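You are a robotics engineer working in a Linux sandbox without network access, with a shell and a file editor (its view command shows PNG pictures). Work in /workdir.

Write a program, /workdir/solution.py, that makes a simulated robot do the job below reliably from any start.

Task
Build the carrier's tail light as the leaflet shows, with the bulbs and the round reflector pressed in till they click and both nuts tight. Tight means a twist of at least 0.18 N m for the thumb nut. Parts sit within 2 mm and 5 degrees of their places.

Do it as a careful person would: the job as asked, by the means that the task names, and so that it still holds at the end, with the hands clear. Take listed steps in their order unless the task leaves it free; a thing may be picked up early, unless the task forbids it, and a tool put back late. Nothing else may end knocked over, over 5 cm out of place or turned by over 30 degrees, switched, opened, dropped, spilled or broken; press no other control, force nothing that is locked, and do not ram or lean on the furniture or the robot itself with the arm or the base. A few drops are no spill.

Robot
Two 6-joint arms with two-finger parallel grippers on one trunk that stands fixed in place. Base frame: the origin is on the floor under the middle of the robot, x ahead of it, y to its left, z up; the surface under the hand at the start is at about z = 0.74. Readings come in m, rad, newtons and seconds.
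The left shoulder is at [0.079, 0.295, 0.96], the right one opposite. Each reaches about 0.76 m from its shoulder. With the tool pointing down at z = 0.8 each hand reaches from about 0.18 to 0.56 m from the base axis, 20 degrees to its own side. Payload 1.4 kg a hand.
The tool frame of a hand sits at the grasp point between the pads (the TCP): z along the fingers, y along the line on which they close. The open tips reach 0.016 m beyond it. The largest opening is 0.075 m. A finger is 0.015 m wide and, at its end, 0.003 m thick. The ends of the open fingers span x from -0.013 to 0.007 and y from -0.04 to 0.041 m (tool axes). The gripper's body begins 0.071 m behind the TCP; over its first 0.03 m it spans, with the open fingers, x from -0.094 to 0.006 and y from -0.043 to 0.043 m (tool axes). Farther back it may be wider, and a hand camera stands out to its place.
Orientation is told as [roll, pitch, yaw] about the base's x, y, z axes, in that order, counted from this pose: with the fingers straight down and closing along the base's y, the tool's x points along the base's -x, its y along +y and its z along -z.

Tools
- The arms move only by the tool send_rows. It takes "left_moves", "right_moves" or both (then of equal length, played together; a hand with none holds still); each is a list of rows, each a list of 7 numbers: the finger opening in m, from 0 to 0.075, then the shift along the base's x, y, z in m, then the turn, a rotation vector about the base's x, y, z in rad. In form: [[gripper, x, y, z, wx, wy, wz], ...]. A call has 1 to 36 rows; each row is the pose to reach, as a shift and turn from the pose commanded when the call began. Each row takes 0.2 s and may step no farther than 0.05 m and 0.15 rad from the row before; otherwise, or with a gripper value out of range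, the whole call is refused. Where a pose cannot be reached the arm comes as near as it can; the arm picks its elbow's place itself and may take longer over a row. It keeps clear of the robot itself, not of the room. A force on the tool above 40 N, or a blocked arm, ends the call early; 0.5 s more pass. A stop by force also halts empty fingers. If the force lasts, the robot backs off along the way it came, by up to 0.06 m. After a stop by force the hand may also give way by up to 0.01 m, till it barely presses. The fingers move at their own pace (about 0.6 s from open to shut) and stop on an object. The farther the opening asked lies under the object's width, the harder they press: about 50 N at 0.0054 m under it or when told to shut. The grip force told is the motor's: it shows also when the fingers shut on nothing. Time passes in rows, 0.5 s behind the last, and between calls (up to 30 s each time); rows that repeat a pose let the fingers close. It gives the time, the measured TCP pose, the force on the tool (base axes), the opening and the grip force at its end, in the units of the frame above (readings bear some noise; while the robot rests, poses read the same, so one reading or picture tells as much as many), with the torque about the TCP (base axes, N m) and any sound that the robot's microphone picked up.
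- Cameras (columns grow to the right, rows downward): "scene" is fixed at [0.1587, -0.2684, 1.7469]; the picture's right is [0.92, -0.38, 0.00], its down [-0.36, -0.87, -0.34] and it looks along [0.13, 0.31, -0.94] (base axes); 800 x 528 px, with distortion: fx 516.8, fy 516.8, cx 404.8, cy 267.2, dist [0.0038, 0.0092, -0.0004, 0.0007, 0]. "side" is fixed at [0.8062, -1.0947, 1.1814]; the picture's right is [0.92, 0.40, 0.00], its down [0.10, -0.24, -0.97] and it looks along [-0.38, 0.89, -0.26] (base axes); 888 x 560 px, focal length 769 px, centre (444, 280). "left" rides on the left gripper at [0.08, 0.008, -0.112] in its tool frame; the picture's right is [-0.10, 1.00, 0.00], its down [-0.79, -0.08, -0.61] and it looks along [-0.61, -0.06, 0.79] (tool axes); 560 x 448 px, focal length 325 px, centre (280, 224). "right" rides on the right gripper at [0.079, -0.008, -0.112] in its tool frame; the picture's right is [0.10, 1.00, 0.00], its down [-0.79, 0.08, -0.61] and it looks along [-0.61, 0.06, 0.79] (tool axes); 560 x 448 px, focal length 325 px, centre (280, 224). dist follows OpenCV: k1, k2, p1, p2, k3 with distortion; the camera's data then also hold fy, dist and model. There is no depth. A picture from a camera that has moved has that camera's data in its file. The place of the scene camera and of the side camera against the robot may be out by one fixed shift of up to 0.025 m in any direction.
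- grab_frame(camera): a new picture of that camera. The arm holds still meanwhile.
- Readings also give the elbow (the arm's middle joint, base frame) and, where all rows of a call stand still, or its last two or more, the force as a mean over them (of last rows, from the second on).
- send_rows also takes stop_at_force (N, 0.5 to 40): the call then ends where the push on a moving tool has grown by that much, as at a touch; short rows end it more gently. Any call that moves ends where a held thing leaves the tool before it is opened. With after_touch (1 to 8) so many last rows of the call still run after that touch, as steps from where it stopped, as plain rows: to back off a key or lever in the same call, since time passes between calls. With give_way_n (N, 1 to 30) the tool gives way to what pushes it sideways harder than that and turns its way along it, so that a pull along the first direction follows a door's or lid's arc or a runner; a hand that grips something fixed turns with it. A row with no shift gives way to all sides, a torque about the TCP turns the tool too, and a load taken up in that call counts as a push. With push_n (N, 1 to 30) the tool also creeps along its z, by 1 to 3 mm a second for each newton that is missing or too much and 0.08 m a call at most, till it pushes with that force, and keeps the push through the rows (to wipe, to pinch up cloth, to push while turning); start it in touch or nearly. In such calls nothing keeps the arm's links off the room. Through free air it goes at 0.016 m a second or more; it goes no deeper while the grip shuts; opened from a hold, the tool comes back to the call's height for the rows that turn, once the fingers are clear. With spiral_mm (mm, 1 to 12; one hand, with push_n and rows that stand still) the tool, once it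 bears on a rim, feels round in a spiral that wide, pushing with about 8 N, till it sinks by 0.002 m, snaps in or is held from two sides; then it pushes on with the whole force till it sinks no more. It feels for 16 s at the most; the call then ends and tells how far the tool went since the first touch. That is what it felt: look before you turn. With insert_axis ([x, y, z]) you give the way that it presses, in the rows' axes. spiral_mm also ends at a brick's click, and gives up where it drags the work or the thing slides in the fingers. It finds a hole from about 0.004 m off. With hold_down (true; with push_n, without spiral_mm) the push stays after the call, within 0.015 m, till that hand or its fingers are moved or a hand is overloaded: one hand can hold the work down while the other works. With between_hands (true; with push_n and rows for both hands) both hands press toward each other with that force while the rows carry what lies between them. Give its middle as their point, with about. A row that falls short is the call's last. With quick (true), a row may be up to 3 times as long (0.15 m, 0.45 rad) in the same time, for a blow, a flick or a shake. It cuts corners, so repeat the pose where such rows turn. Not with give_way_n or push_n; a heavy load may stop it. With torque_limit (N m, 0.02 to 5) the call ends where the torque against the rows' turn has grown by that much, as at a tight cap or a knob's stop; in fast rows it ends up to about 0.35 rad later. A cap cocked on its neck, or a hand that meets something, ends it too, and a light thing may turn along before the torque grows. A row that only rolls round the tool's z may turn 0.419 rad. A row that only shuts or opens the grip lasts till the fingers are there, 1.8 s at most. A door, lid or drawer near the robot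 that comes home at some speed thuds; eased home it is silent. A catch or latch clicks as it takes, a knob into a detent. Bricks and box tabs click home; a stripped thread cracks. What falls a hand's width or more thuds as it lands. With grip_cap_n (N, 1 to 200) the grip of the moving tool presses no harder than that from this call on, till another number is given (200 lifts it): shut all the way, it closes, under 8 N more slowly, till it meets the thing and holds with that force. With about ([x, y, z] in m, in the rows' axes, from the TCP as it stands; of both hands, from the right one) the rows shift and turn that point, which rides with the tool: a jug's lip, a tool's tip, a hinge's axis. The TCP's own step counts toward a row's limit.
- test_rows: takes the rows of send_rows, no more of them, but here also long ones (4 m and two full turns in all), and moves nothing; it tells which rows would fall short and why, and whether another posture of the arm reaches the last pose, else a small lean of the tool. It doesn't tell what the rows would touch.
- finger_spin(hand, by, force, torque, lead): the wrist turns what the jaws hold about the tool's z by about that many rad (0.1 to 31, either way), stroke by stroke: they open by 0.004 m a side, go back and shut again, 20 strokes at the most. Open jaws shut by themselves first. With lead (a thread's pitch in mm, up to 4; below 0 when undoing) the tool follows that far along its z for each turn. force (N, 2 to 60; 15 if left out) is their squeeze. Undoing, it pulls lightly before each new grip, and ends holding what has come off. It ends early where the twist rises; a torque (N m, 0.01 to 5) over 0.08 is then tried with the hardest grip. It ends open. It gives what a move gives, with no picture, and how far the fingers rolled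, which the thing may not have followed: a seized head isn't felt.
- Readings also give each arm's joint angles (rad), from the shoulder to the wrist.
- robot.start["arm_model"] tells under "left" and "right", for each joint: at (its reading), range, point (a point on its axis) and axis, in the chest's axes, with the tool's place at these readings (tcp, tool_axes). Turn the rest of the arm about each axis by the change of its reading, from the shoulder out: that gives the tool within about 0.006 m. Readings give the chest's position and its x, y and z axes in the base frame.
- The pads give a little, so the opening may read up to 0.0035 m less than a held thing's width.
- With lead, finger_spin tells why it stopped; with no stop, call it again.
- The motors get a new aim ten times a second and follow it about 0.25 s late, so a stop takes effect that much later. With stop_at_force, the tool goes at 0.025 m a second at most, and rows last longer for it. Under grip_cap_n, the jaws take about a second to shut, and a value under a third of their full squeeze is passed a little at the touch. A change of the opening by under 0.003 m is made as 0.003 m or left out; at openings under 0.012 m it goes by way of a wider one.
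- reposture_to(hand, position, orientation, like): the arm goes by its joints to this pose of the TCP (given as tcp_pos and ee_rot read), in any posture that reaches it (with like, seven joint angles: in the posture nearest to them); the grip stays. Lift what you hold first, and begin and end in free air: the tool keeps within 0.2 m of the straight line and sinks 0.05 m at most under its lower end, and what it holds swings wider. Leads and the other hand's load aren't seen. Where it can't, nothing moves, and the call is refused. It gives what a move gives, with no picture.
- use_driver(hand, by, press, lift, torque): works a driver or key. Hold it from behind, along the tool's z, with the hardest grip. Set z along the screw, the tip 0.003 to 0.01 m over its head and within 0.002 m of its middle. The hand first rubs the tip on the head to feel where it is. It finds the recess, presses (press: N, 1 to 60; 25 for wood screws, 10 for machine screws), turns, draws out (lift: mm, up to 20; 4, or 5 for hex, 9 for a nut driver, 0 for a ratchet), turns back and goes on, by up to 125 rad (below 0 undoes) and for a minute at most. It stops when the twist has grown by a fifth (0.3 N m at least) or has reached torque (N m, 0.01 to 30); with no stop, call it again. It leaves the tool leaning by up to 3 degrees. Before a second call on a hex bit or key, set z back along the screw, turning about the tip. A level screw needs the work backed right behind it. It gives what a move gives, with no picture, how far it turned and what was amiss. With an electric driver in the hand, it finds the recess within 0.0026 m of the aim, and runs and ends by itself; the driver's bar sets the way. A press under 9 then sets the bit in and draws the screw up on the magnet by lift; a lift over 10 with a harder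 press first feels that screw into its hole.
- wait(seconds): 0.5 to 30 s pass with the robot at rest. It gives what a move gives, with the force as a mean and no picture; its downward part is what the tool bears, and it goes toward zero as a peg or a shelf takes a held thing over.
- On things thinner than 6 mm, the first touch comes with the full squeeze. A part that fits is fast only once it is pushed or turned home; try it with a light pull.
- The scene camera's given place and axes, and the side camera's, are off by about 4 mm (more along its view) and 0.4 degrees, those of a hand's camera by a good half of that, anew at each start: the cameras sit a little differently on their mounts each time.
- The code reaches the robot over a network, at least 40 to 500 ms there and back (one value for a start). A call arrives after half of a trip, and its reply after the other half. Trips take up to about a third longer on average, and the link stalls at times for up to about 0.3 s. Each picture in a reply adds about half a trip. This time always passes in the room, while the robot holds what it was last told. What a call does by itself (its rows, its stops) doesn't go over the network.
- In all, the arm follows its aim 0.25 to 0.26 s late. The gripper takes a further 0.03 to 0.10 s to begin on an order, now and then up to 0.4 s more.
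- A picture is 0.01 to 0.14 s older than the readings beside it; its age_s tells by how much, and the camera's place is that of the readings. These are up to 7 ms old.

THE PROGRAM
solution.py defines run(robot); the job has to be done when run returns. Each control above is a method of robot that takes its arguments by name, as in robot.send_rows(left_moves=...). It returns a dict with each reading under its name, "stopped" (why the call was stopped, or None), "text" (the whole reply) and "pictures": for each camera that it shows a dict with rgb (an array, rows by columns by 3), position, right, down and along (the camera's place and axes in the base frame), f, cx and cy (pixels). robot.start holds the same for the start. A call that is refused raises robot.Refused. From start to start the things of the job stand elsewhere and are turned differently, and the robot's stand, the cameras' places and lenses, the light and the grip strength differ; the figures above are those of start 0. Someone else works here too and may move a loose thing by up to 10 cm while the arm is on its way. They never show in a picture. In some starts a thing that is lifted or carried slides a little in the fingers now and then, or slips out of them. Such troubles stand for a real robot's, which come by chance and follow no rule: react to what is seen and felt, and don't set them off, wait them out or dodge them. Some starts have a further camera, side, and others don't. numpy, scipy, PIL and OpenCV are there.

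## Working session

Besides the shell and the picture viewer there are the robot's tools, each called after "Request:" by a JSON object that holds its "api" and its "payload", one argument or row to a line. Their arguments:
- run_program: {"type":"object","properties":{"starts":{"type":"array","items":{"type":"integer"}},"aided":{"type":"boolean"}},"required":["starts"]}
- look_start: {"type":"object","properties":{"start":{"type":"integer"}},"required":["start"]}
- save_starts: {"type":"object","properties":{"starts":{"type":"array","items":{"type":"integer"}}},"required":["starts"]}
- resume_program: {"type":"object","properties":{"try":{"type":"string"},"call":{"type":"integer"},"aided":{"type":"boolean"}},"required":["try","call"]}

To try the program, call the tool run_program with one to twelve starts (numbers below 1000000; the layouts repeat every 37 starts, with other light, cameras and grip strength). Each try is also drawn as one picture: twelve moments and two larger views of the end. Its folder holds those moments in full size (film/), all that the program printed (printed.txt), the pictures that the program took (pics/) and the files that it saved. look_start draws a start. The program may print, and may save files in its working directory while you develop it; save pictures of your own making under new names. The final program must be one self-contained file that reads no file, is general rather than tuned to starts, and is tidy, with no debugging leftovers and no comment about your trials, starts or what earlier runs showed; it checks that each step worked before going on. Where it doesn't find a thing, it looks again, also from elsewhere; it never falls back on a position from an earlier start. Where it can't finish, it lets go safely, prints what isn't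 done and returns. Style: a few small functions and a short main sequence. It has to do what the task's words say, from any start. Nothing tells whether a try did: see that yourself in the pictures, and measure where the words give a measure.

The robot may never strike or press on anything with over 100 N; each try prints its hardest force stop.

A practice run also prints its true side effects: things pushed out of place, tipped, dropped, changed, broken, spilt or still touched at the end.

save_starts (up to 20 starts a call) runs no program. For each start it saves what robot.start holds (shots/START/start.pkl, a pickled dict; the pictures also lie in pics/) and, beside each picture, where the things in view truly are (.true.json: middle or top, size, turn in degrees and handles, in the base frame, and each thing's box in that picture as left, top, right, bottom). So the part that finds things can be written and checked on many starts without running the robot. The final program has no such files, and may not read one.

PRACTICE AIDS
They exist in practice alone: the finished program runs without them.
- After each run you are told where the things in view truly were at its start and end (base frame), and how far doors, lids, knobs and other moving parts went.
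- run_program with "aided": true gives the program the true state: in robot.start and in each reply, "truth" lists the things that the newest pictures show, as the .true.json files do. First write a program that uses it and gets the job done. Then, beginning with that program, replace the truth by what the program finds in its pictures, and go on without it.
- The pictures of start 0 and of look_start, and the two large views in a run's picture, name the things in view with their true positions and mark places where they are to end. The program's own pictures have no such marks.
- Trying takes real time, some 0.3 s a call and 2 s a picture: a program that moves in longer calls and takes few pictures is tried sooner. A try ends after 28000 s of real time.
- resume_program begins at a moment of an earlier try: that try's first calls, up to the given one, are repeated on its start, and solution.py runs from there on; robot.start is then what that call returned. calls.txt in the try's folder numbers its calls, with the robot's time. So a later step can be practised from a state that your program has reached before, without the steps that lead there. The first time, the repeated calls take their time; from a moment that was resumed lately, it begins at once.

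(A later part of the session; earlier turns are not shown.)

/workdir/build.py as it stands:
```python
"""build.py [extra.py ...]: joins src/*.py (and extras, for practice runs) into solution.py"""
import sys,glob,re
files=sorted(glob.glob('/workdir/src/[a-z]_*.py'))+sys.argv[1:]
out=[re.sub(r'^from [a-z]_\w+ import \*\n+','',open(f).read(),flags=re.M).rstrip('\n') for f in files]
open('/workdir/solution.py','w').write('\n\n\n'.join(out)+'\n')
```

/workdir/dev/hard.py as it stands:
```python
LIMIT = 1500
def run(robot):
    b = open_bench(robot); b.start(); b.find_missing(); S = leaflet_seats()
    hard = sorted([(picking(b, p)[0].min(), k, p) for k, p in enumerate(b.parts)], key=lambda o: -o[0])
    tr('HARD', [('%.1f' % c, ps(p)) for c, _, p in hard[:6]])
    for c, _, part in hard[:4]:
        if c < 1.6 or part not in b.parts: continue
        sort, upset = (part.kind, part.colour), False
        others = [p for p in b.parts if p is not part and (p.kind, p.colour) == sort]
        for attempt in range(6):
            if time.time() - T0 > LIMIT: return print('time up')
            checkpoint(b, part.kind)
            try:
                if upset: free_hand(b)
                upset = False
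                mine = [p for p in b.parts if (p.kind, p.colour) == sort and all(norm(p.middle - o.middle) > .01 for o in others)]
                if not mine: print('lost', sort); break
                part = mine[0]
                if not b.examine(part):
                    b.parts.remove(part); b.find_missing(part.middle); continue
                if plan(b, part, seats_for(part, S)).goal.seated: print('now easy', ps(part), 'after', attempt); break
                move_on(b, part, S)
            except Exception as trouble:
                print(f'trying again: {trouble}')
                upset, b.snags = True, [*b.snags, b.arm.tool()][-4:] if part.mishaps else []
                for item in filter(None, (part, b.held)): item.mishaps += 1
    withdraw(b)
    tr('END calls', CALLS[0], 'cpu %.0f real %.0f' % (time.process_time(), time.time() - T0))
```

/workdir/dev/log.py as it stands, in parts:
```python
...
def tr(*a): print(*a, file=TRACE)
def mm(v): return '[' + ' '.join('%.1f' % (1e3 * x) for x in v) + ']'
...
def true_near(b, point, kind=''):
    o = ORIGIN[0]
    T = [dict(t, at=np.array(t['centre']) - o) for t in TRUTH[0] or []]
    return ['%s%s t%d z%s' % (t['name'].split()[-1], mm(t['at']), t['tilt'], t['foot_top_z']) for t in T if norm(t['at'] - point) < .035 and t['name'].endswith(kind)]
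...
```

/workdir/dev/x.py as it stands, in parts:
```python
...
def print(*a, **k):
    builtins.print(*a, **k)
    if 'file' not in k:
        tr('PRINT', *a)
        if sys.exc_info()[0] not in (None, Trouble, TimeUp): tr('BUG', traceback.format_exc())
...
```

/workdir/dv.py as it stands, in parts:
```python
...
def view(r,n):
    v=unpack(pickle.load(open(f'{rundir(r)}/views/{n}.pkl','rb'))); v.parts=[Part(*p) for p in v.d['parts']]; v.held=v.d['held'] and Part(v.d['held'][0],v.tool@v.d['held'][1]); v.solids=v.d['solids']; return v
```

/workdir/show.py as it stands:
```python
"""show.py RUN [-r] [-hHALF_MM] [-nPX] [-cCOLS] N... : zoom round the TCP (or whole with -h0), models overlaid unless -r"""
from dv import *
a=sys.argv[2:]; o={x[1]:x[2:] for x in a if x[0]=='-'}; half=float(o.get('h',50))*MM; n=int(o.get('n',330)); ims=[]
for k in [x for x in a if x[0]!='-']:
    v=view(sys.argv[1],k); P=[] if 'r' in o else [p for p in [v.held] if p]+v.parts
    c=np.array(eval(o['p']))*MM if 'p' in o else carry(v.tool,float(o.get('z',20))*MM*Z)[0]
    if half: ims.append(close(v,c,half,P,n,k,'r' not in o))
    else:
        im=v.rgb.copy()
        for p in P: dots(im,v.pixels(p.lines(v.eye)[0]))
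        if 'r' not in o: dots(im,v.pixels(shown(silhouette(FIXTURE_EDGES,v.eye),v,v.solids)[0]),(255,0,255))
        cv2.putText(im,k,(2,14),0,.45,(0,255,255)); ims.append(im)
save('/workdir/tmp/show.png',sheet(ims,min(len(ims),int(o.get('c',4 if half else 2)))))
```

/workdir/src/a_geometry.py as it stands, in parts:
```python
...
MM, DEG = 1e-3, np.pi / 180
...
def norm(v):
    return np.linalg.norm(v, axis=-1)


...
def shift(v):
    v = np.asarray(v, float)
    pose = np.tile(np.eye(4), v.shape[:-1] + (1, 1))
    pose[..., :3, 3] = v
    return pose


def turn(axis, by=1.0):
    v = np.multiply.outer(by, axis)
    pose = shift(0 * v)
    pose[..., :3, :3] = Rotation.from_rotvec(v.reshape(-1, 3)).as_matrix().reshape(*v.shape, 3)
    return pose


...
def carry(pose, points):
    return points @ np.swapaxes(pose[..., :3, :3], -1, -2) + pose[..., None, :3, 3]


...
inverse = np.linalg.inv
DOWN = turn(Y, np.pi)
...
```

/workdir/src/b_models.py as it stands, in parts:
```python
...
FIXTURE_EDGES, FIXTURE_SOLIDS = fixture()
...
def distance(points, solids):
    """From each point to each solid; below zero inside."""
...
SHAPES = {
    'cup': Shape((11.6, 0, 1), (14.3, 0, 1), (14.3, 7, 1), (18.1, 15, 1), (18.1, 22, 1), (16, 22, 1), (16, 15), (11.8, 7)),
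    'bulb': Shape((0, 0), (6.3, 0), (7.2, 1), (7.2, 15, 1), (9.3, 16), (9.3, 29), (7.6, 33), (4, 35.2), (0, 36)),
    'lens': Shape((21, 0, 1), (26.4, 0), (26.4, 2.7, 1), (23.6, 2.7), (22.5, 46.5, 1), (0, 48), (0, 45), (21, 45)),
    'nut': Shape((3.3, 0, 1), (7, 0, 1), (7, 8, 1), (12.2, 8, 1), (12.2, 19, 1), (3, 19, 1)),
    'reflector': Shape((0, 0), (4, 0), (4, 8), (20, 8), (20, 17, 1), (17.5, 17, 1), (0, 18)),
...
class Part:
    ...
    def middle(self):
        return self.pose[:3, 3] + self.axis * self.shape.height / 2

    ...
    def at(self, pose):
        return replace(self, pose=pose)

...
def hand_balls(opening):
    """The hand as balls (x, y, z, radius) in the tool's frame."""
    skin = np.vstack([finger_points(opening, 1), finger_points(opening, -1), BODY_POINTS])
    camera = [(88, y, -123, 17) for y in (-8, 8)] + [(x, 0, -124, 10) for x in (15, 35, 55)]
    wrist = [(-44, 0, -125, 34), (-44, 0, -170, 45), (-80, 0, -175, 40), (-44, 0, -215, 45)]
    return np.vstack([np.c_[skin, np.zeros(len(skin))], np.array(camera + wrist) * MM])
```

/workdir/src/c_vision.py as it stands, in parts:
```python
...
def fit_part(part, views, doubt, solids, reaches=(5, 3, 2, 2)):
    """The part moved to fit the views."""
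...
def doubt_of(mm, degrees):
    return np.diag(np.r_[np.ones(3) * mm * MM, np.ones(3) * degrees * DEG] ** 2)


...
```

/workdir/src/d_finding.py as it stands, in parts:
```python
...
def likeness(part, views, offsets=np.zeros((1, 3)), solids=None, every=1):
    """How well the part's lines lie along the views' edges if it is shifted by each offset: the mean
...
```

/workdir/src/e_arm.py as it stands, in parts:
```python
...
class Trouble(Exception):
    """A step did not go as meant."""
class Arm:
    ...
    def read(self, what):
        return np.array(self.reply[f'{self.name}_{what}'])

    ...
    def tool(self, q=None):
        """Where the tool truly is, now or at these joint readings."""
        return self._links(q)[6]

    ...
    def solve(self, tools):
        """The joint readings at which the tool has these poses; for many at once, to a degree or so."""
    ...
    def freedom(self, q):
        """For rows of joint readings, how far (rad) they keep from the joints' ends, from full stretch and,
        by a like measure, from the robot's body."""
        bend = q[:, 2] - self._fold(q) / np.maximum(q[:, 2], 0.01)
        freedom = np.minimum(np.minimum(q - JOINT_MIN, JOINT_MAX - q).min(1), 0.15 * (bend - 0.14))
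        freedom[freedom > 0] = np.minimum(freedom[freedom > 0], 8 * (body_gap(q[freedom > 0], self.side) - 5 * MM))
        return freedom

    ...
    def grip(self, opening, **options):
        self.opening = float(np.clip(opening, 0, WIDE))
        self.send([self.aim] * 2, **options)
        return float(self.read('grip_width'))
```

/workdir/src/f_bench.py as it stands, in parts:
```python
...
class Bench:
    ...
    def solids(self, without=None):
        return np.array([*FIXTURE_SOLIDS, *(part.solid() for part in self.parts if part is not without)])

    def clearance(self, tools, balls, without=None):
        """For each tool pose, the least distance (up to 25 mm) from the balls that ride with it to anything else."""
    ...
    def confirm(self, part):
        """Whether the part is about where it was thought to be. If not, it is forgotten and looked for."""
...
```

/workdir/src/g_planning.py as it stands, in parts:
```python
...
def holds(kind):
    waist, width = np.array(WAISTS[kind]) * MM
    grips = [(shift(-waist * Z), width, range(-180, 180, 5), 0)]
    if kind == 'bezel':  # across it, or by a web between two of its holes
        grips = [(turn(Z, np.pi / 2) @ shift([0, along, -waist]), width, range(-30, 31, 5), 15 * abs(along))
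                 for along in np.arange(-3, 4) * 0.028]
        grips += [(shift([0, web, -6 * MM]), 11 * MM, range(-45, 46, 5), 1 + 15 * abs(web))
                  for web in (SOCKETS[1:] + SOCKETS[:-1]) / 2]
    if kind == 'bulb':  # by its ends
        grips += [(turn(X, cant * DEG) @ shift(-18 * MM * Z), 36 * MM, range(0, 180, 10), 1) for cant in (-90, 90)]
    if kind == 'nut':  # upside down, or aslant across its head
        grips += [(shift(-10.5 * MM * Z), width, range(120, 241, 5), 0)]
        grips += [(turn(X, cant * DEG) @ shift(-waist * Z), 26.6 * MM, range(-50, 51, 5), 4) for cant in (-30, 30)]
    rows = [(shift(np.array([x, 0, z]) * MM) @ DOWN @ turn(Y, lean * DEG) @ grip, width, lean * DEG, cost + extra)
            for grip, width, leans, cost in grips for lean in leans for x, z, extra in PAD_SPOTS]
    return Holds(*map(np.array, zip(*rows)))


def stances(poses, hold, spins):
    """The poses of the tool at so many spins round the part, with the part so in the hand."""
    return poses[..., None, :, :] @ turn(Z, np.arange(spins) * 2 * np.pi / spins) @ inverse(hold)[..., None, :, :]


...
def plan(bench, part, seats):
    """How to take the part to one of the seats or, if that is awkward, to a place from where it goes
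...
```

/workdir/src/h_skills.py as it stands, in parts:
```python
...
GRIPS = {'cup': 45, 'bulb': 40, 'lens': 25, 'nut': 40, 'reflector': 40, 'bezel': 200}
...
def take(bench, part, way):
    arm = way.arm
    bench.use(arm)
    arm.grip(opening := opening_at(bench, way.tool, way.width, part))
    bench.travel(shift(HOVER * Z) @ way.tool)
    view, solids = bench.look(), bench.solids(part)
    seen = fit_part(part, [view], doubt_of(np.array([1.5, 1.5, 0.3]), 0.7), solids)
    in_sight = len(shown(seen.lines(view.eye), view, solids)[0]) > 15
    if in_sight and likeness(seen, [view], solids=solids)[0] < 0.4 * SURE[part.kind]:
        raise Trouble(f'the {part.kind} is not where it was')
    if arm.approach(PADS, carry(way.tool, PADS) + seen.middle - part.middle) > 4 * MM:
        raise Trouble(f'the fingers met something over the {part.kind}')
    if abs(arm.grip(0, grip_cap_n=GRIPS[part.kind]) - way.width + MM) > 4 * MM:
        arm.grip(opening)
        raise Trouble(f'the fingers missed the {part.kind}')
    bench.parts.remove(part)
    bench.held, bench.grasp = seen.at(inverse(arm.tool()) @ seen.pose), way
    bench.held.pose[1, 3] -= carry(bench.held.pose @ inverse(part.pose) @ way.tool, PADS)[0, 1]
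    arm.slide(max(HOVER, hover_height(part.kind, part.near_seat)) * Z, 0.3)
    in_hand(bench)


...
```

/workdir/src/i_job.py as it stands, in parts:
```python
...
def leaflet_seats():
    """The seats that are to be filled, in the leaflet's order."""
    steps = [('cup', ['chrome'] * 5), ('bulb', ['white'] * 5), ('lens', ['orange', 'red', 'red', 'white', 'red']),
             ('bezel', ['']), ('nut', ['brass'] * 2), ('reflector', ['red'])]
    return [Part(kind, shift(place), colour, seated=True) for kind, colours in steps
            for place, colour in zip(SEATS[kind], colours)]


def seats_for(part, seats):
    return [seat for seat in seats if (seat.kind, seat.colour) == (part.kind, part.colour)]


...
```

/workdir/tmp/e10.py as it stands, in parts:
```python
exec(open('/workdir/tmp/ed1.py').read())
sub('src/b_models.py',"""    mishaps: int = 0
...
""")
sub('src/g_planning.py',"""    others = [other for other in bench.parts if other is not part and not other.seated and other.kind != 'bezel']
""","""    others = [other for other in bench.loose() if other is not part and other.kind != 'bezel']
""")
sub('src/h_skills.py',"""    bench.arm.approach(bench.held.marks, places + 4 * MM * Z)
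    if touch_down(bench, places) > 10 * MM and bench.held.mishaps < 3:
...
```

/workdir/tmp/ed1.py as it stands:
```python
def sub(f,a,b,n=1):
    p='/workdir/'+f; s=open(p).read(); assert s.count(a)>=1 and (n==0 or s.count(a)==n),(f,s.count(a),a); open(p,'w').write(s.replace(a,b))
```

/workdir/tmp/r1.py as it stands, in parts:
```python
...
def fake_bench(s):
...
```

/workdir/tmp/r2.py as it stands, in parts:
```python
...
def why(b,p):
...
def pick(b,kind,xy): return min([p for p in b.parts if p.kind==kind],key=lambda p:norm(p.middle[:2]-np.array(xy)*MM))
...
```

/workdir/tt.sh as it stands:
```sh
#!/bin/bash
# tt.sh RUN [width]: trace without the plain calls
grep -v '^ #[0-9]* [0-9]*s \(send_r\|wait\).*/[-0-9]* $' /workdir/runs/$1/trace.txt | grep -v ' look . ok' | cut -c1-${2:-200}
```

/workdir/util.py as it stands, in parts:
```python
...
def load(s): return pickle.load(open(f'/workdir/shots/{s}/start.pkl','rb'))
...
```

```bash
cd /workdir && cat > tmp/r3.py <<'E'
exec(open('tmp/r2.py').read().split("if sys.argv[0].endswith('r2")[0])
b=fake_bench('034_start6'); b.parts=[p for p in b.parts if p.kind not in('cup','bulb','lens','bezel')]; p=pick(b,'nut',(232,-227)); a=b.arms[1]
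np.set_printoptions(precision=2)
print(np.array(b.room[-2]))
balls=hand_balls(.0294); S=np.array([*b.room,*b.solids(p)])
for cant in (0,15):
  for waist,x,z in((14.5,-1,12.5),(17,-2.5,13)):
    for lean in (-65,-60,-55,-50,-45,-40,30,35,40,45):
        h=shift(np.array([x,0,z])*MM)@DOWN@turn(Y,lean*DEG)@turn(X,np.array([cant,-cant])*DEG)@shift(-waist*MM*Z)
        T=stances(p.pose,h,72).reshape(-1,4,4); q=a.solve(T); f=a.freedom(q); raw=b.clearance(T,balls,p)
        k=np.where(f>0,raw,-9).argmax() if f.max()>0 else q[:,2].argmax()
        D=distance(carry(T[k],balls[:,:3]),S)-balls[:,3:]; i,j=np.unravel_index(D.argmin(),D.shape)
        print(cant,waist,lean,'n',(f>0).sum(),'q',q[k],'f %.3f room %.1f'%(f[k],raw[k]*1e3),'ball',(balls[i]*1e3).round(),'solid',j,(S[j][[0,1,6]]*1e3).round())
E
./py tmp/r3.py
```

```text
[0.27 0.05 0.07 0.21 0.01 0.   0.88 1.72]
0 14.5 -65 n 0 q [ 0.12  0.13  0.89  1.85  0.05 -3.09] f -1.043 room -36.1 ball [ -80.    0. -175.   40.] solid 7 [  27. -268.  759.]
0 14.5 -60 n 0 q [ 0.12  0.18  0.89  1.71  0.05 -3.09] f -1.039 room -27.9 ball [-94. -43. -71.   0.] solid 6 [-28.   0. 749.]
0 14.5 -55 n 0 q [ 0.12  0.21  0.85  1.56  0.05 -3.08] f -1.035 room -22.2 ball [-94. -43. -71.   0.] solid 6 [-28.   0. 749.]
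0 14.5 -50 n 0 q [ 0.12  0.22  0.78  1.39  0.04 -3.08] f -1.031 room -16.5 ball [-88. -39. -56.   0.] solid 6 [-28.   0. 749.]
0 14.5 -45 n 0 q [ 0.12  0.21  0.68  1.21  0.04 -3.08] f -1.028 room -7.0 ball [-88. -39. -56.   0.] solid 6 [-28.   0. 749.]
0 14.5 -40 n 0 q [ 0.12  0.17  0.52  1.    0.04 -3.08] f -1.026 room -7.4 ball [-77. -26. -50.   0.] solid 34 [ 127. -221.  768.]
0 14.5 30 n 0 q [ 0.17  0.18  0.27 -0.43 -0.21 -2.72] f -0.672 room -19.7 ball [  88.   -8. -123.   17.] solid 4 [273.  52. 876.]
0 14.5 35 n 0 q [ 0.17  0.18  0.27  0.63 -0.19 -0.26] f -0.021 room 7.4 ball [ 7. 18. 16.  0.] solid 0 [  0.   0. 740.]
0 14.5 40 n 0 q [ 0.17  0.15  0.27 -0.6  -0.17 -2.9 ] f -0.853 room -23.2 ball [ -44.    0. -215.   45.] solid 4 [273.  52. 876.]
0 14.5 45 n 0 q [ 0.17  0.14  0.27  0.86 -0.18 -0.16] f -0.021 room 6.7 ball [ 7. 18. 16.  0.] solid 0 [  0.   0. 740.]
0 17 -65 n 0 q [ 0.12  0.15  0.9   1.85  0.05 -3.09] f -1.043 room -32.0 ball [ -80.    0. -175.   40.] solid 7 [  27. -268.  759.]
0 17 -60 n 0 q [ 0.12  0.19  0.89  1.71  0.05 -3.09] f -1.039 room -27.6 ball [-94. -43. -71.   0.] solid 6 [-28.   0. 749.]
0 17 -55 n 0 q [ 0.12  0.22  0.85  1.55  0.05 -3.08] f -1.035 room -18.2 ball [-94. -43. -71.   0.] solid 6 [-28.   0. 749.]
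0 17 -50 n 0 q [ 0.12  0.23  0.78  1.38  0.04 -3.08] f -1.031 room -12.6 ball [-88. -39. -56.   0.] solid 6 [-28.   0. 749.]
0 17 -45 n 0 q [ 0.12  0.22  0.68  1.2   0.04 -3.08] f -1.028 room -6.3 ball [-77. -26. -50.   0.] solid 34 [ 127. -221.  768.]
0 17 -40 n 0 q [ 0.12  0.17  0.51  0.99  0.04 -3.08] f -1.026 room -6.6 ball [-77. -26. -50.   0.] solid 34 [ 127. -221.  768.]
0 17 30 n 0 q [ 0.17  0.19  0.27  0.52 -0.2  -0.35] f -0.021 room 10.0 ball [ 7. 18. 16.  0.] solid 0 [  0.   0. 740.]
0 17 35 n 0 q [ 0.17  0.18  0.27  0.63 -0.19 -0.26] f -0.021 room 9.5 ball [ 7. 18. 16.  0.] solid 0 [  0.   0. 740.]
0 17 40 n 0 q [ 0.17  0.15  0.27 -0.61 -0.17 -2.9 ] f -0.854 room -23.8 ball [ -44.    0. -215.   45.] solid 4 [273.  52. 876.]
0 17 45 n 0 q [ 0.17  0.14  0.27  0.85 -0.18 -0.16] f -0.021 room 8.5 ball [ 7. 18. 16.  0.] solid 0 [  0.   0. 740.]
15 14.5 -65 n 0 q [0.13 0.13 0.9  1.87 0.07 2.91] f -0.861 room -43.3 ball [-94.  43. -71.   0.] solid 0 [  0.   0. 740.]
15 14.5 -60 n 0 q [0.12 0.17 0.89 1.74 0.1  2.92] f -0.872 room -34.6 ball [-88.  39. -56.   0.] solid 0 [  0.   0. 740.]
15 14.5 -55 n 0 q [ 0.13  0.2   0.86  1.6  -0.03 -2.82] f -0.773 room -29.9 ball [-94. -43. -71.   0.] solid 6 [-28.   0. 749.]
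15 14.5 -50 n 0 q [0.14 0.22 0.8  1.44 0.06 2.88] f -0.830 room -22.0 ball [-94.  43. -71.   0.] solid 6 [-28.   0. 749.]
15 14.5 -45 n 0 q [0.13 0.22 0.71 1.27 0.1  2.89] f -0.842 room -13.4 ball [-88.  39. -56.   0.] solid 6 [-28.   0. 749.]
15 14.5 -40 n 0 q [ 0.13  0.19  0.58  1.08 -0.05 -2.78] f -0.727 room -7.3 ball [-88. -39. -56.   0.] solid 6 [-28.   0. 749.]
15 14.5 30 n 0 q [ 0.16  0.18  0.27  0.54 -0.32 -1.  ] f -0.021 room 3.6 ball [  7. -18.  16.   0.] solid 0 [  0.   0. 740.]
15 14.5 35 n 0 q [ 0.17  0.17  0.27  0.65 -0.3  -0.83] f -0.021 room 3.1 ball [  7. -18.  16.   0.] solid 0 [  0.   0. 740.]
15 14.5 40 n 0 q [ 0.16  0.14  0.27 -0.61 -0.27 -2.41] f -0.440 room -30.5 ball [  88.   -8. -123.   17.] solid 4 [273.  52. 876.]
15 14.5 45 n 0 q [ 0.17  0.13  0.27  0.92 -0.05  0.34] f -0.021 room 2.5 ball [ 7. 18. 16.  0.] solid 0 [  0.   0. 740.]
15 17 -65 n 0 q [0.13 0.14 0.91 1.87 0.07 2.91] f -0.861 room -39.3 ball [-94.  43. -71.   0.] solid 0 [  0.   0. 740.]
15 17 -60 n 0 q [0.12 0.18 0.9  1.73 0.1  2.92] f -0.872 room -30.6 ball [-88.  39. -56.   0.] solid 0 [  0.   0. 740.]
15 17 -55 n 0 q [ 0.13  0.21  0.87  1.59 -0.03 -2.82] f -0.774 room -28.4 ball [-94. -43. -71.   0.] solid 6 [-28.   0. 749.]
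15 17 -50 n 0 q [0.13 0.23 0.81 1.43 0.07 2.88] f -0.830 room -18.0 ball [-94.  43. -71.   0.] solid 6 [-28.   0. 749.]
15 17 -45 n 0 q [0.13 0.22 0.71 1.26 0.1  2.89] f -0.843 room -12.7 ball [-88.  39. -56.   0.] solid 6 [-28.   0. 749.]
15 17 -40 n 0 q [ 0.13  0.19  0.58  1.07 -0.05 -2.78] f -0.728 room -5.3 ball [-77. -37. -50.   0.] solid 34 [ 127. -221.  768.]
15 17 30 n 0 q [ 0.17  0.19  0.27  0.53 -0.32 -1.  ] f -0.021 room 5.7 ball [  7. -18.  16.   0.] solid 0 [  0.   0. 740.]
15 17 35 n 0 q [ 0.17  0.17  0.27  0.65 -0.3  -0.83] f -0.021 room 5.2 ball [  7. -18.  16.   0.] solid 0 [  0.   0. 740.]
15 17 40 n 0 q [ 0.17  0.14  0.27 -0.61 -0.27 -2.41] f -0.443 room -29.7 ball [  88.   -8. -123.   17.] solid 4 [273.  52. 876.]
15 17 45 n 0 q [ 0.16  0.13  0.27  0.92 -0.05  0.34] f -0.021 room 4.3 ball [ 7. 18. 16.  0.] solid 0 [  0.   0. 740.]
```

```bash
cd /workdir && cat > tmp/r4.py <<'E'
from dv import *
np.set_printoptions(precision=1)
for run,ns,kind,xy in (('034_start6',(42,46,49,51),'nut',(232,-227)),):
  for n in ns:
    v=view(run,n); p=min([p for p in v.parts if p.kind==kind],key=lambda p:norm(p.middle[:2]-np.array(xy)*MM))
    S=np.array([*FIXTURE_SOLIDS])
    for d in([1.5,1.5,.3],[4,4,4]):
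        q=fit_part(p,[v],doubt_of(np.array(d),.7),S); print(n,v.located,d,q.middle*1e3,likeness(q,[v])[0].round(2),'eye',v.eye*1e3)
E
./py tmp/r4.py; ./py show.py 034_start6 -h0 42 46 51
```

```text
42 True [1.5, 1.5, 0.3] [ 232.3 -226.7  749.9] [0.5] eye [ -27.2 -201.5  916. ]
42 True [4, 4, 4] [ 233.  -226.8  749.4] [0.5] eye [ -27.2 -201.5  916. ]
46 False [1.5, 1.5, 0.3] [ 232.3 -226.6  749.9] [0.4] eye [ -11.6 -381.3  862. ]
46 False [4, 4, 4] [ 231.1 -227.3  750.6] [0.5] eye [ -11.6 -381.3  862. ]
49 False [1.5, 1.5, 0.3] [ 230.5 -226.9  749.7] [0.5] eye [ 135.6 -335.7  810.7]
49 False [4, 4, 4] [ 231.2 -226.1  749.3] [0.5] eye [ 135.6 -335.7  810.7]
51 False [1.5, 1.5, 0.3] [ 231.6 -225.7  750. ] [0.4] eye [ 135.9 -335.7  811.2]
51 False [4, 4, 4] [ 231.4 -225.9  750.1] [0.5] eye [ 135.9 -335.7  811.2]
```

View /workdir/tmp/show.png

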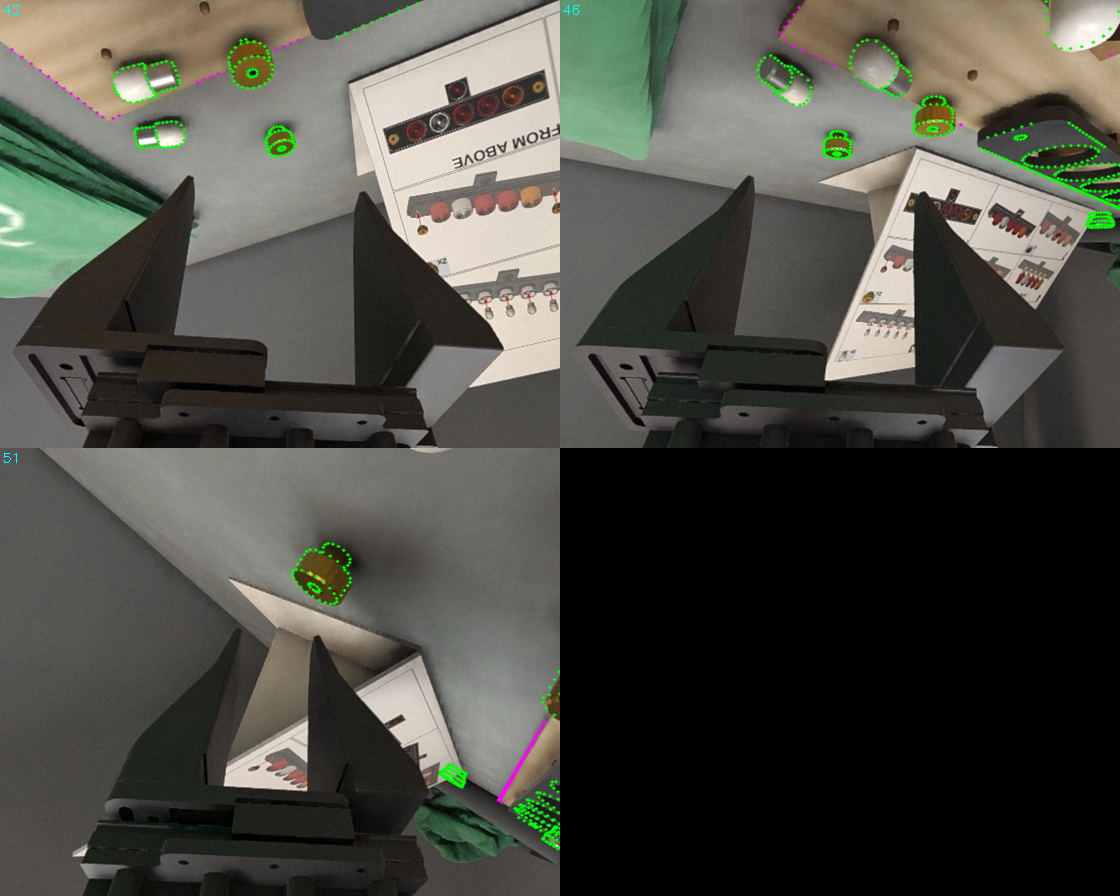

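```bash
cd /workdir && cat > tmp/e11.py <<'E'
exec(open('/workdir/tmp/ed1.py').read())
sub('src/g_planning.py',"""    if kind == 'bulb':  # by its ends
        grips += [(turn(X, cant * DEG) @ shift(-18 * MM * Z), 36 * MM, range(0, 180, 10), 1) for cant in (-90, 90)]
""","""    if kind in ('bulb', 'nut'):  # by its ends
        length = SHAPES[kind].height
        grips += [(turn(X, cant * DEG) @ shift(-length / 2 * Z), length, range(0, 180, 10), 1) for cant in (-90, 90)]
""")
sub('src/h_skills.py',"""    if abs(arm.grip(0, grip_cap_n=GRIPS[part.kind]) - way.width + MM) > 4 * MM:
        arm.grip(opening)
        raise Trouble(f'the fingers missed the {part.kind}')
    bench.parts.remove(part)
    bench.held, bench.grasp = seen.at(inverse(arm.tool()) @ seen.pose), way
""","""    width = arm.grip(0, grip_cap_n=GRIPS[part.kind]) + MM
    any_hold_will_do = way.cost > 8 and not way.goal.seated
    if not (7 * MM if any_hold_will_do else way.width - 4 * MM) < width < way.width + 4 * MM:
        arm.grip(opening)
        raise Trouble(f'the fingers missed the {part.kind}')
    bench.parts.remove(part)
    bench.held, bench.grasp = seen.at(inverse(arm.tool()) @ seen.pose), replace(way, width=width)
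""")
E
./py tmp/e11.py; cat > tmp/r3.py <<'E'
exec(open('tmp/r2.py').read().split("if sys.argv[0].endswith('r2")[0])
b=fake_bench('034_start6'); d=pickle.load(open('runs/034_start6/ck/69.pkl','rb'))[1]; b.parts=[Part(*p) for p in d['parts']]
b.parts=[p for p in b.parts if p.kind not in('cup','bulb','lens','bezel')]; p=pick(b,'nut',(232,-227)); why(b,p)
w=plan(b,p,seats_for(p,leaflet_seats())); print(w.cost,w.width,w.tool[:3,2].round(2),w.goal.middle*1e3,w.goal.axis)
E
./py tmp/r3.py
```

```text
nut [ 240. -229.  751.] axis [ 0.6 -0.6  0.5] base [-535.  -30.    0.] zeros [array([ 7.,  3., 73.]), array([ 40.,   2., -25.])]
  near []
  w24 left n 3700 room ok 895 limits ok 725 free 0 above 0 both 0 best room of free -1000.0 best freedom of roomy -0.021
  w24 right n 3700 room ok 895 limits ok 851 free 15 above 15 both 0 best room of free -6.6 best freedom of roomy -0.021
  w27 left n 3520 room ok 1343 limits ok 189 free 0 above 0 both 0 best room of free -1000.0 best freedom of roomy -0.021
  w27 right n 3520 room ok 1343 limits ok 1103 free 0 above 0 both 0 best room of free -1000.0 best freedom of roomy -0.021
  w19 left n 2160 room ok 162 limits ok 2070 free 0 above 0 both 0 best room of free -1000.0 best freedom of roomy -0.021
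  w19 right n 2160 room ok 162 limits ok 810 free 90 above 90 both 0 best room of free -13.4 best freedom of roomy -0.021
inf 0.024399999999999998 [ 0.6 -0.6  0.5] [ 239.8 -229.3  751. ] [ 0.6 -0.6  0.5]
```

```bash
cd /workdir && sed -i 's/^LIMIT = 1500/LIMIT = 600/; s/if not b.examine(part):/if not (b.confirm(part) and all(b.confirm(o) for o in b.loose() if o.doubted)):/; s/b.parts.remove(part); b.find_missing(part.middle); continue/continue/; s/for c, _, part in hard\[:4\]:/for c, _, part in [h for h in hard if h[2].kind != "bezel"][:1]:/' dev/hard.py && cat >> dev/log.py <<'E'
_watch = Bench.watch
def watch_logged(b, v):
    old = {p for p in b.parts if p.doubted}; _watch(b, v)
    for p in b.parts:
        if p.doubted and p not in old: tr('   DOUBT', p.kind, mm(p.middle), true_near(b, p.middle, p.kind))
Bench.watch = watch_logged
E
./py build.py dev/log.py dev/x.py dev/hard.py
```

```text
(no output)
```

Request:
{"api": "run_program", "payload": {
  "starts": [9,6,43],
  "aided": true
}}

```text
start 9: the program ran to its end; ended at 266 s after 184 calls; force stops 0; side effects: none; picture: runs/035_start9/film.png
truly, at the start (base frame, m): reflector cup middle [0.625, 0.222, 0.751], turned -44.0 degrees; orange lens middle [0.279, 0.102, 0.773], turned -90.0 degrees; reflector cup middle [0.458, 0.24, 0.76], turned -100.0 degrees; red lens middle [0.276, -0.062, 0.773], turned -138.0 degrees; reflector cup middle [0.389, 0.264, 0.755], turned 72.0 degrees; red lens middle [0.279, -0.262, 0.773], turned -90.0 degrees; reflector cup middle [0.441, 0.154, 0.76], turned -90.0 degrees; white lens middle [0.258, 0.025, 0.773], turned 165.0 degrees; reflector cup middle [0.367, 0.176, 0.76], turned 139.0 degrees; red lens middle [0.275, 0.237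, 0.773], turned 96.0 degrees; lens bezel middle [0.52, -0.08, 0.763], turned -90.0 degrees; push-fit bulb middle [0.494, -0.381, 0.758], turned -99.0 degrees; push-fit bulb middle [0.577, -0.318, 0.749], turned -124.0 degrees; push-fit bulb middle [0.45, -0.39, 0.767], turned -90.0 degrees; push-fit bulb middle [0.203, -0.247, 0.749], turned -170.0 degrees; push-fit bulb middle [0.348, -0.362, 0.758], turned -123.0 degrees
truly, at the end (base frame, m): reflector cup middle [0.625, 0.222, 0.751], turned -44.0 degrees; orange lens middle [0.279, 0.102, 0.773], turned -90.0 degrees; reflector cup middle [0.458, 0.24, 0.76], turned -100.0 degrees; red lens middle [0.276, -0.062, 0.773], turned -138.0 degrees; reflector cup middle [0.389, 0.264, 0.755], turned 72.0 degrees; red lens middle [0.423, -0.192, 0.787], turned -75.0 degrees; reflector cup middle [0.441, 0.154, 0.76], turned -90.0 degrees; white lens middle [0.258, 0.025, 0.773], turned 165.0 degrees; reflector cup middle [0.367, 0.176, 0.76], turned 139.0 degrees; red lens middle [0.275, 0.237, 0.773], turned 96.0 degrees; lens bezel middle [0.52, -0.08, 0.763], turned -90.0 degrees; push-fit bulb middle [0.495, -0.383, 0.758], turned -65.0 degrees; push-fit bulb middle [0.577, -0.317, 0.749], turned -124.0 degrees; push-fit bulb middle [0.45, -0.39, 0.767], turned -90.0 degrees; push-fit bulb middle [0.333, -0.001, 0.767], turned 96.0 degrees; push-fit bulb middle [0.349, -0.364, 0.759], turned -70.0 degrees
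now easy bulb[-89.6 78.5 749.6] ax(-1.0 -0.2) after 3

start 6: the program ran to its end; ended at 159 s after 87 calls; force stops 0; side effects: none; picture: runs/035_start6/film.png
truly, at the start (base frame, m): reflector cup middle [0.582, 0.264, 0.76], turned 112.0 degrees; orange lens middle [0.396, 0.199, 0.773], turned 164.0 degrees; reflector cup middle [0.729, 0.334, 0.751], turned 12.0 degrees; red lens middle [0.354, 0.06, 0.773], turned -69.0 degrees; reflector cup middle [0.483, 0.242, 0.76], turned 171.0 degrees; red lens middle [0.355, -0.259, 0.773], turned -25.0 degrees; reflector cup middle [0.395, 0.129, 0.76], turned -83.0 degrees; white lens middle [0.388, -0.114, 0.773], turned -97.0 degrees; reflector cup middle [0.505, 0.305, 0.76], turned 3.0 degrees; red lens middle [0.364, 0.292, 0.773], turned -180.0 degrees; lens bezel middle [0.62, 0.02, 0.763], turned -90.0 degrees; push-fit bulb middle [0.692, -0.288, 0.749], turned -110.0 degrees; push-fit bulb middle [0.55, -0.248, 0.767], turned -90.0 degrees; push-fit bulb middle [0.634, -0.261, 0.758], turned 37.0 degrees; push-fit bulb middle [0.342, -0.017, 0.758], turned -91.0 degrees; push-fit bulb middle [0.414, -0.026, 0.758], turned 2.0 degrees
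truly, at the end (base frame, m): reflector cup middle [0.582, 0.264, 0.76], turned 112.0 degrees; orange lens middle [0.396, 0.199, 0.773], turned 164.0 degrees; reflector cup middle [0.729, 0.334, 0.751], turned 12.0 degrees; red lens middle [0.354, 0.06, 0.773], turned -69.0 degrees; reflector cup middle [0.483, 0.242, 0.76], turned 171.0 degrees; red lens middle [0.355, -0.259, 0.773], turned -25.0 degrees; reflector cup middle [0.395, 0.129, 0.76], turned -83.0 degrees; white lens middle [0.388, -0.114, 0.773], turned -97.0 degrees; reflector cup middle [0.505, 0.305, 0.76], turned 3.0 degrees; red lens middle [0.364, 0.292, 0.773], turned -180.0 degrees; lens bezel middle [0.62, 0.02, 0.763], turned -90.0 degrees; push-fit bulb middle [0.692, -0.288, 0.749], turned -110.0 degrees; push-fit bulb middle [0.55, -0.248, 0.767], turned -90.0 degrees; push-fit bulb middle [0.635, -0.261, 0.759], turned -10.0 degrees; push-fit bulb middle [0.344, -0.018, 0.759], turned -34.0 degrees; push-fit bulb middle [0.415, -0.024, 0.759], turned 55.0 degrees
now easy nut[-81.4 68.2 749.3] ax(1.0 2.8) after 1

start 43: the program ran to its end; ended at 413 s after 189 calls; force stops 0; side effects: none; picture: runs/035_start43/film.png
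truly, at the start (base frame, m): reflector cup middle [0.582, 0.264, 0.76], turned 112.0 degrees; orange lens middle [0.396, 0.199, 0.773], turned 164.0 degrees; reflector cup middle [0.729, 0.334, 0.751], turned 12.0 degrees; red lens middle [0.354, 0.06, 0.773], turned -70.0 degrees; reflector cup middle [0.483, 0.242, 0.76], turned 171.0 degrees; red lens middle [0.355, -0.259, 0.773], turned -25.0 degrees; reflector cup middle [0.395, 0.129, 0.76], turned -83.0 degrees; white lens middle [0.388, -0.114, 0.773], turned -97.0 degrees; reflector cup middle [0.505, 0.305, 0.76], turned 2.0 degrees; red lens middle [0.364, 0.292, 0.773], turned -180.0 degrees; lens bezel middle [0.62, 0.02, 0.763], turned -90.0 degrees; push-fit bulb middle [0.692, -0.289, 0.749], turned -110.0 degrees; push-fit bulb middle [0.55, -0.248, 0.767], turned -90.0 degrees; push-fit bulb middle [0.634, -0.261, 0.758], turned 37.0 degrees; push-fit bulb middle [0.342, -0.018, 0.758], turned -91.0 degrees; push-fit bulb middle [0.414, -0.026, 0.758], turned 2.0 degrees
truly, at the end (base frame, m): reflector cup middle [0.582, 0.264, 0.76], turned 112.0 degrees; orange lens middle [0.396, 0.199, 0.773], turned 164.0 degrees; reflector cup middle [0.729, 0.334, 0.751], turned 12.0 degrees; red lens middle [0.354, 0.06, 0.773], turned -70.0 degrees; reflector cup middle [0.483, 0.242, 0.76], turned 171.0 degrees; red lens middle [0.355, -0.259, 0.773], turned -25.0 degrees; reflector cup middle [0.395, 0.129, 0.76], turned -83.0 degrees; white lens middle [0.388, -0.114, 0.773], turned -97.0 degrees; reflector cup middle [0.505, 0.305, 0.76], turned 2.0 degrees; red lens middle [0.364, 0.292, 0.773], turned -180.0 degrees; lens bezel middle [0.62, 0.02, 0.763], turned -90.0 degrees; push-fit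 bulb middle [0.692, -0.289, 0.749], turned -110.0 degrees; push-fit bulb middle [0.55, -0.248, 0.767], turned -90.0 degrees; push-fit bulb middle [0.635, -0.262, 0.759], turned -10.0 degrees; push-fit bulb middle [0.344, -0.019, 0.759], turned -35.0 degrees; push-fit bulb middle [0.415, -0.024, 0.759], turned 55.0 degrees
trying again: the nut is not where it was
trying again: stopped in row 2 (right hand): the held thing left the tool; the commanded pose is now the measured one
trying again: the nut is out of reach
trying again: the nut is out of reach
```

```bash
cd /workdir && ./tt.sh 035_start9 170 | grep -v UNLOC | sed -n 6,32p; echo; ./tt.sh 035_start6 170 | grep -v UNLOC| tail -n +4; echo; ./tt.sh 035_start43 170 | grep -v UNLOC| tail -n +4 | head -50
```

```text
   EXAMINE FAILED bulb white [-187.0 33.0 758.8] tilt 89 belief 0.28 moved 7.4 []
   examined bulb white [-74.5 -282.1 758.4] tilt 87 belief 0.53 moved 0.5 ['bulb[-75.0 -282.0 758.0] t90 z[0.749, 0.768]']
FOUND lens[-146.9 18.2 771.9] lens[-147.8 317.0 772.2] lens[-144.0 -181.8 772.6] missing []
HARD [('12.2', 'bulb[-216.5 -183.9 748.2] ax(-10.2 79.7)'), ('3.6', 'bulb[168.8 -247.5 749.7] ax(-55.7 34.3)'), ('0.7', 'bulb[54.1 -308.5 758.6] ax(65.5 24.5)'), ('0.5', 
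CHECKPOINT 66 bulb cpu 25
   examined bulb white [-219.3 -167.4 749.0] tilt 88 belief 0.54 moved 1.3 ['bulb[-220.0 -167.0 749.0] t90 z[0.738, 0.761]']
PLAN bulb[-216.4 -185.1 748.3] ax(-9.4 80.4) white -> bulb[-76.9 -227.7 758.3] ax(-10.0 80.0) right cost 14.9 lean -85 width 19 tool z [-0.48, -0.14, -0.87]
PLAN bulb[-216.4 -185.1 748.3] ax(-9.4 80.4) white -> bulb[-76.9 -227.7 758.3] ax(-10.0 80.0) right cost 14.9 lean -85 width 19 tool z [-0.48, -0.14, -0.87]
   examined lens red [-143.9 -182.1 772.7] tilt 0 belief 0.69 moved 0.3 ['lens[-144.0 -182.0 773.0] t0 z[0.749, 0.797]']
PLAN lens[-144.0 -182.0 748.7] ax(0.1 -0.3) red -> lens[0.0 -112.0 763.0] ax(0.0 0.0) right cost 0.1 lean -5 width 45 tool z [0.08, 0.01, -1.0]
   hover belief lens 0.70 [-143.6 -182.3 772.8]
   approached [-144.2 -182.4 782.2] miss [-0.1 0.5 -1.7]
   in hand lens[1.2 0.0 43.0] ax(-5.0 0.1) moved [-0.6 0.1 -0.3] belief 0.60  mid [-139.1 -182.1 805.6] tilt 1 ['lens[-140.0 -182.0 805.0] t1 z[0.781, 0.83]']
   in hand lens[1.5 0.2 42.8] ax(-5.4 -0.0) moved [0.1 0.1 -0.2] belief 0.53  mid [-0.8 -111.5 830.0] tilt 1 ['lens[-1.0 -111.0 829.0] t0 z[0.805, 0.854]']
   approached [0.0 -112.0 773.0] miss [0.2 0.4 0.8]
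   in hand lens[1.7 0.2 42.6] ax(-5.6 0.1) moved [0.1 0.1 -0.1] belief 0.58  mid [-0.4 -111.5 798.2] tilt 0 ['lens[-0.0 -111.0 798.0] t0 z[0.773, 0.822]']
   step [-5.0] to mouth [0.3 0.5 -0.4]
   step [-5.0] to mouth [0.3 -0.2 -5.2]
   touched down from [0.3 -0.2 0.8] miss [0.3 -0.2 0.5] 
   inserted lens calls 19
CHECKPOINT 109 bulb cpu 38
   examined bulb white [-219.9 -166.4 750.3] tilt 89 belief 0.57 moved 1.8 ['bulb[-220.0 -167.0 749.0] t90 z[0.738, 0.761]']
PLAN bulb[-216.6 -184.1 749.9] ax(-10.7 79.2) white -> bulb[-113.1 -187.7 758.3] ax(10.0 80.0) right cost 5.7 lean -90 width 36 tool z [-0.17, -0.01, -0.98]
PLAN bulb[-216.6 -184.1 749.9] ax(-10.7 79.2) white -> bulb[-113.1 -187.7 758.3] ax(10.0 80.0) right cost 5.7 lean -90 width 36 tool z [-0.17, -0.01, -0.98]
   hover belief bulb 0.50 [-219.5 -166.9 750.3]
   approached [-220.4 -167.1 751.0] miss [-0.4 -0.1 -1.9]
   in hand bulb[-0.3 -17.7 10.8] ax(-0.5 89.5) moved [0.6 0.3 0.2] belief 0.49  mid [-217.0 -166.9 781.6] tilt 89 ['bulb[-217.0 -166.0 780.0] t90 z[0.768, 0.792]']

CHECKPOINT 40 nut cpu 25
   examined nut brass [232.2 -226.7 749.8] tilt 1 belief 0.49 moved 1.0 []
PLAN nut[232.1 -226.7 740.3] ax(0.7 0.4) brass -> nut[-80.9 69.2 749.9] ax(5.7 4.8) right cost 13.9 lean -50 width 27 tool z [0.73, 0.37, -0.57]
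PLAN nut[232.1 -226.7 740.3] ax(0.7 0.4) brass -> nut[-80.9 69.2 749.9] ax(5.7 4.8) right cost 13.9 lean -50 width 27 tool z [0.73, 0.37, -0.57]
   hover belief nut 0.45 [231.3 -225.8 749.8]
   approached [231.1 -223.6 757.6] miss [-0.2 -0.1 -1.3]
   in hand nut[12.3 7.2 21.0] ax(-40.6 -29.4) moved [-0.6 0.1 -0.3] belief 0.42  mid [225.1 -226.9 764.4] tilt 2 []
   in hand nut[12.2 7.1 20.8] ax(-40.8 -29.7) moved [-0.1 -0.1 -0.1] belief 0.41  mid [-81.9 66.9 765.5] tilt 9 []
   approached [-80.9 69.2 753.9] miss [0.2 -0.4 -2.5]
   touched down from [0.2 -0.4 1.5] miss [0.4 0.1 0.3] 
CHECKPOINT 81 nut cpu 44
   examined nut brass [-81.2 68.7 758.8] tilt 3 belief 0.78 moved 2.8 []
PLAN nut[-81.4 68.2 749.3] ax(1.0 2.8) brass -> nut[0.0 168.0 775.0] ax(0.0 0.0) left cost 0.4 lean 0 width 24 tool z [-0.02, -0.05, -1.0]
PRINT now easy nut[-81.4 68.2 749.3] ax(1.0 2.8) after 1
END calls 87 cpu 45 real 162

CHECKPOINT 40 nut cpu 24
   examined nut brass [231.8 -227.0 750.1] tilt 0 belief 0.47 moved 1.1 []
PLAN nut[231.7 -227.0 740.6] ax(0.4 0.1) brass -> nut[-80.9 69.2 749.9] ax(5.7 4.8) right cost 13.7 lean -50 width 27 tool z [0.73, 0.38, -0.56]
PLAN nut[231.7 -227.0 740.6] ax(0.4 0.1) brass -> nut[-80.9 69.2 749.9] ax(5.7 4.8) right cost 13.7 lean -50 width 27 tool z [0.73, 0.38, -0.56]
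   hover belief nut 0.09 [231.6 -226.1 750.2]
PRINT trying again: the nut is not where it was
CHECKPOINT 50 nut cpu 43
   examined nut brass [233.2 -227.6 749.3] tilt 1 belief 0.49 moved 1.7 []
PLAN nut[233.1 -227.6 739.8] ax(0.6 -0.0) brass -> nut[-80.9 69.2 749.9] ax(5.7 4.8) right cost 15.5 lean -50 width 27 tool z [0.73, 0.38, -0.56]
PLAN nut[233.1 -227.6 739.8] ax(0.6 -0.0) brass -> nut[-80.9 69.2 749.9] ax(5.7 4.8) right cost 15.5 lean -50 width 27 tool z [0.73, 0.38, -0.56]
   hover belief nut 0.53 [232.5 -226.5 749.4]
   approached [232.2 -224.3 757.3] miss [-0.0 -0.2 1.4]
 #72 165s send_r r n2 [0.0 0.0 0.0] {'grip_cap_n': 40} tcp[761.7 -208.1 767.4] F[ 9.9  1.4 -0.7] T-0.03 w10.1/39 stopped in row 2 (right hand): the held thing left the to
PRINT trying again: stopped in row 2 (right hand): the held thing left the tool; the commanded pose is now the measured one
CHECKPOINT 72 nut cpu 60
   examined nut brass [237.8 -234.9 750.8] tilt 56 belief 0.39 moved 8.7 []
PLAN nut[233.4 -228.3 745.5] ax(27.5 -43.6) brass -> nut[233.4 -228.3 745.5] ax(27.5 -43.6) left cost inf lean 180 width 24 tool z [0.46, -0.69, 0.56]
PLAN nut[233.4 -228.3 745.5] ax(27.5 -43.6) brass -> nut[233.4 -228.3 745.5] ax(27.5 -43.6) left cost inf lean 180 width 24 tool z [0.46, -0.69, 0.56]
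PRINT trying again: the nut is out of reach
CHECKPOINT 78 nut cpu 76
   examined nut brass [236.3 -234.7 752.3] tilt 53 belief 0.37 moved 2.1 []
   examined bulb white [26.9 -267.8 768.0] tilt 1 belief 0.78 moved 0.3 ['bulb[27.0 -268.0 767.0] t0 z[0.749, 0.785]']
PLAN nut[232.2 -228.4 746.5] ax(26.1 -41.6) brass -> nut[232.2 -228.4 746.5] ax(26.1 -41.6) left cost inf lean 180 width 24 tool z [0.44, -0.66, 0.6]
PLAN nut[232.2 -228.4 746.5] ax(26.1 -41.6) brass -> nut[232.2 -228.4 746.5] ax(26.1 -41.6) left cost inf lean 180 width 24 tool z [0.44, -0.66, 0.6]
PRINT trying again: the nut is out of reach
CHECKPOINT 86 nut cpu 92
   examined nut brass [235.8 -234.3 751.5] tilt 57 belief 0.39 moved 1.0 []
   examined reflector red [-59.2 -288.2 758.9] tilt 25 belief 0.79 moved 0.4 []
   examined bulb white [27.0 -268.0 768.1] tilt 0 belief 0.69 moved 0.3 ['bulb[27.0 -268.0 767.0] t0 z[0.749, 0.785]']
PLAN nut[231.4 -227.7 746.4] ax(28.0 -44.2) brass -> nut[-78.4 -109.4 761.2] ax(-10.0 80.0) right cost 17.8 lean -90 width 24 tool z [0.84, 0.17, -0.51]
PLAN nut[231.4 -227.7 746.4] ax(28.0 -44.2) brass -> nut[-78.4 -109.4 761.2] ax(-10.0 80.0) right cost 17.8 lean -90 width 24 tool z [0.84, 0.17, -0.51]
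   hover belief nut 0.38 [235.4 -233.5 751.4]
   approached [238.6 -239.6 756.5] miss [-0.1 0.1 0.3]
   in hand nut[19.3 0.3 15.4] ax(-86.3 -0.3) moved [1.2 0.2 1.5] belief 0.35  mid [231.1 -231.7 770.1] tilt 56 []
   in hand nut[19.3 0.7 15.6] ax(-84.8 -1.0) moved [0.0 0.3 -0.1] belief 0.40  mid [-82.5 -100.6 771.9] tilt 89 []
   approached [-78.4 -109.4 765.2] miss [0.3 0.3 -2.6]
   touched down from [0.3 0.3 1.4] miss [1.3 1.1 -0.8] 
CHECKPOINT 144 nut cpu 112
   examined nut brass [-82.9 -100.2 761.5] tilt 89 belief 0.49 moved 4.2 []
PLAN nut[-81.5 -109.6 761.5] ax(-8.8 81.2) brass -> nut[-90.0 260.0 749.0] ax(0.0 0.0) left cost 2.6 lean 45 width 24 tool z [0.11, -0.69, -0.71]
PLAN nut[-81.5 -109.6 761.5] ax(-8.8 81.2) brass -> nut[-90.0 260.0 749.0] ax(0.0 0.0) left cost 2.6 lean 45 width 24 tool z [0.11, -0.69, -0.71]
   hover belief nut 0.51 [-83.1 -100.3 761.7]
   approached [-84.1 -94.3 761.4] miss [0.4 0.2 -1.1]
   in hand nut[-12.8 -0.3 21.3] ax(45.9 0.2) moved [-0.7 -0.2 -0.3] belief 0.40  mid [-83.6 -100.8 789.5] tilt 90 []
   in hand nut[-13.2 -0.7 21.2] ax(45.1 0.1) moved [-0.5 -0.4 -0.2] belief 0.58  mid [-92.2 262.1 768.2] tilt 0 []
   approached [-90.0 260.0 753.0] miss [-1.3 -1.1 -1.1]
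   touched down from [-1.3 -1.1 2.9] miss [3.0 0.3 0.9] 
END calls 189 cpu 131 real 408
```

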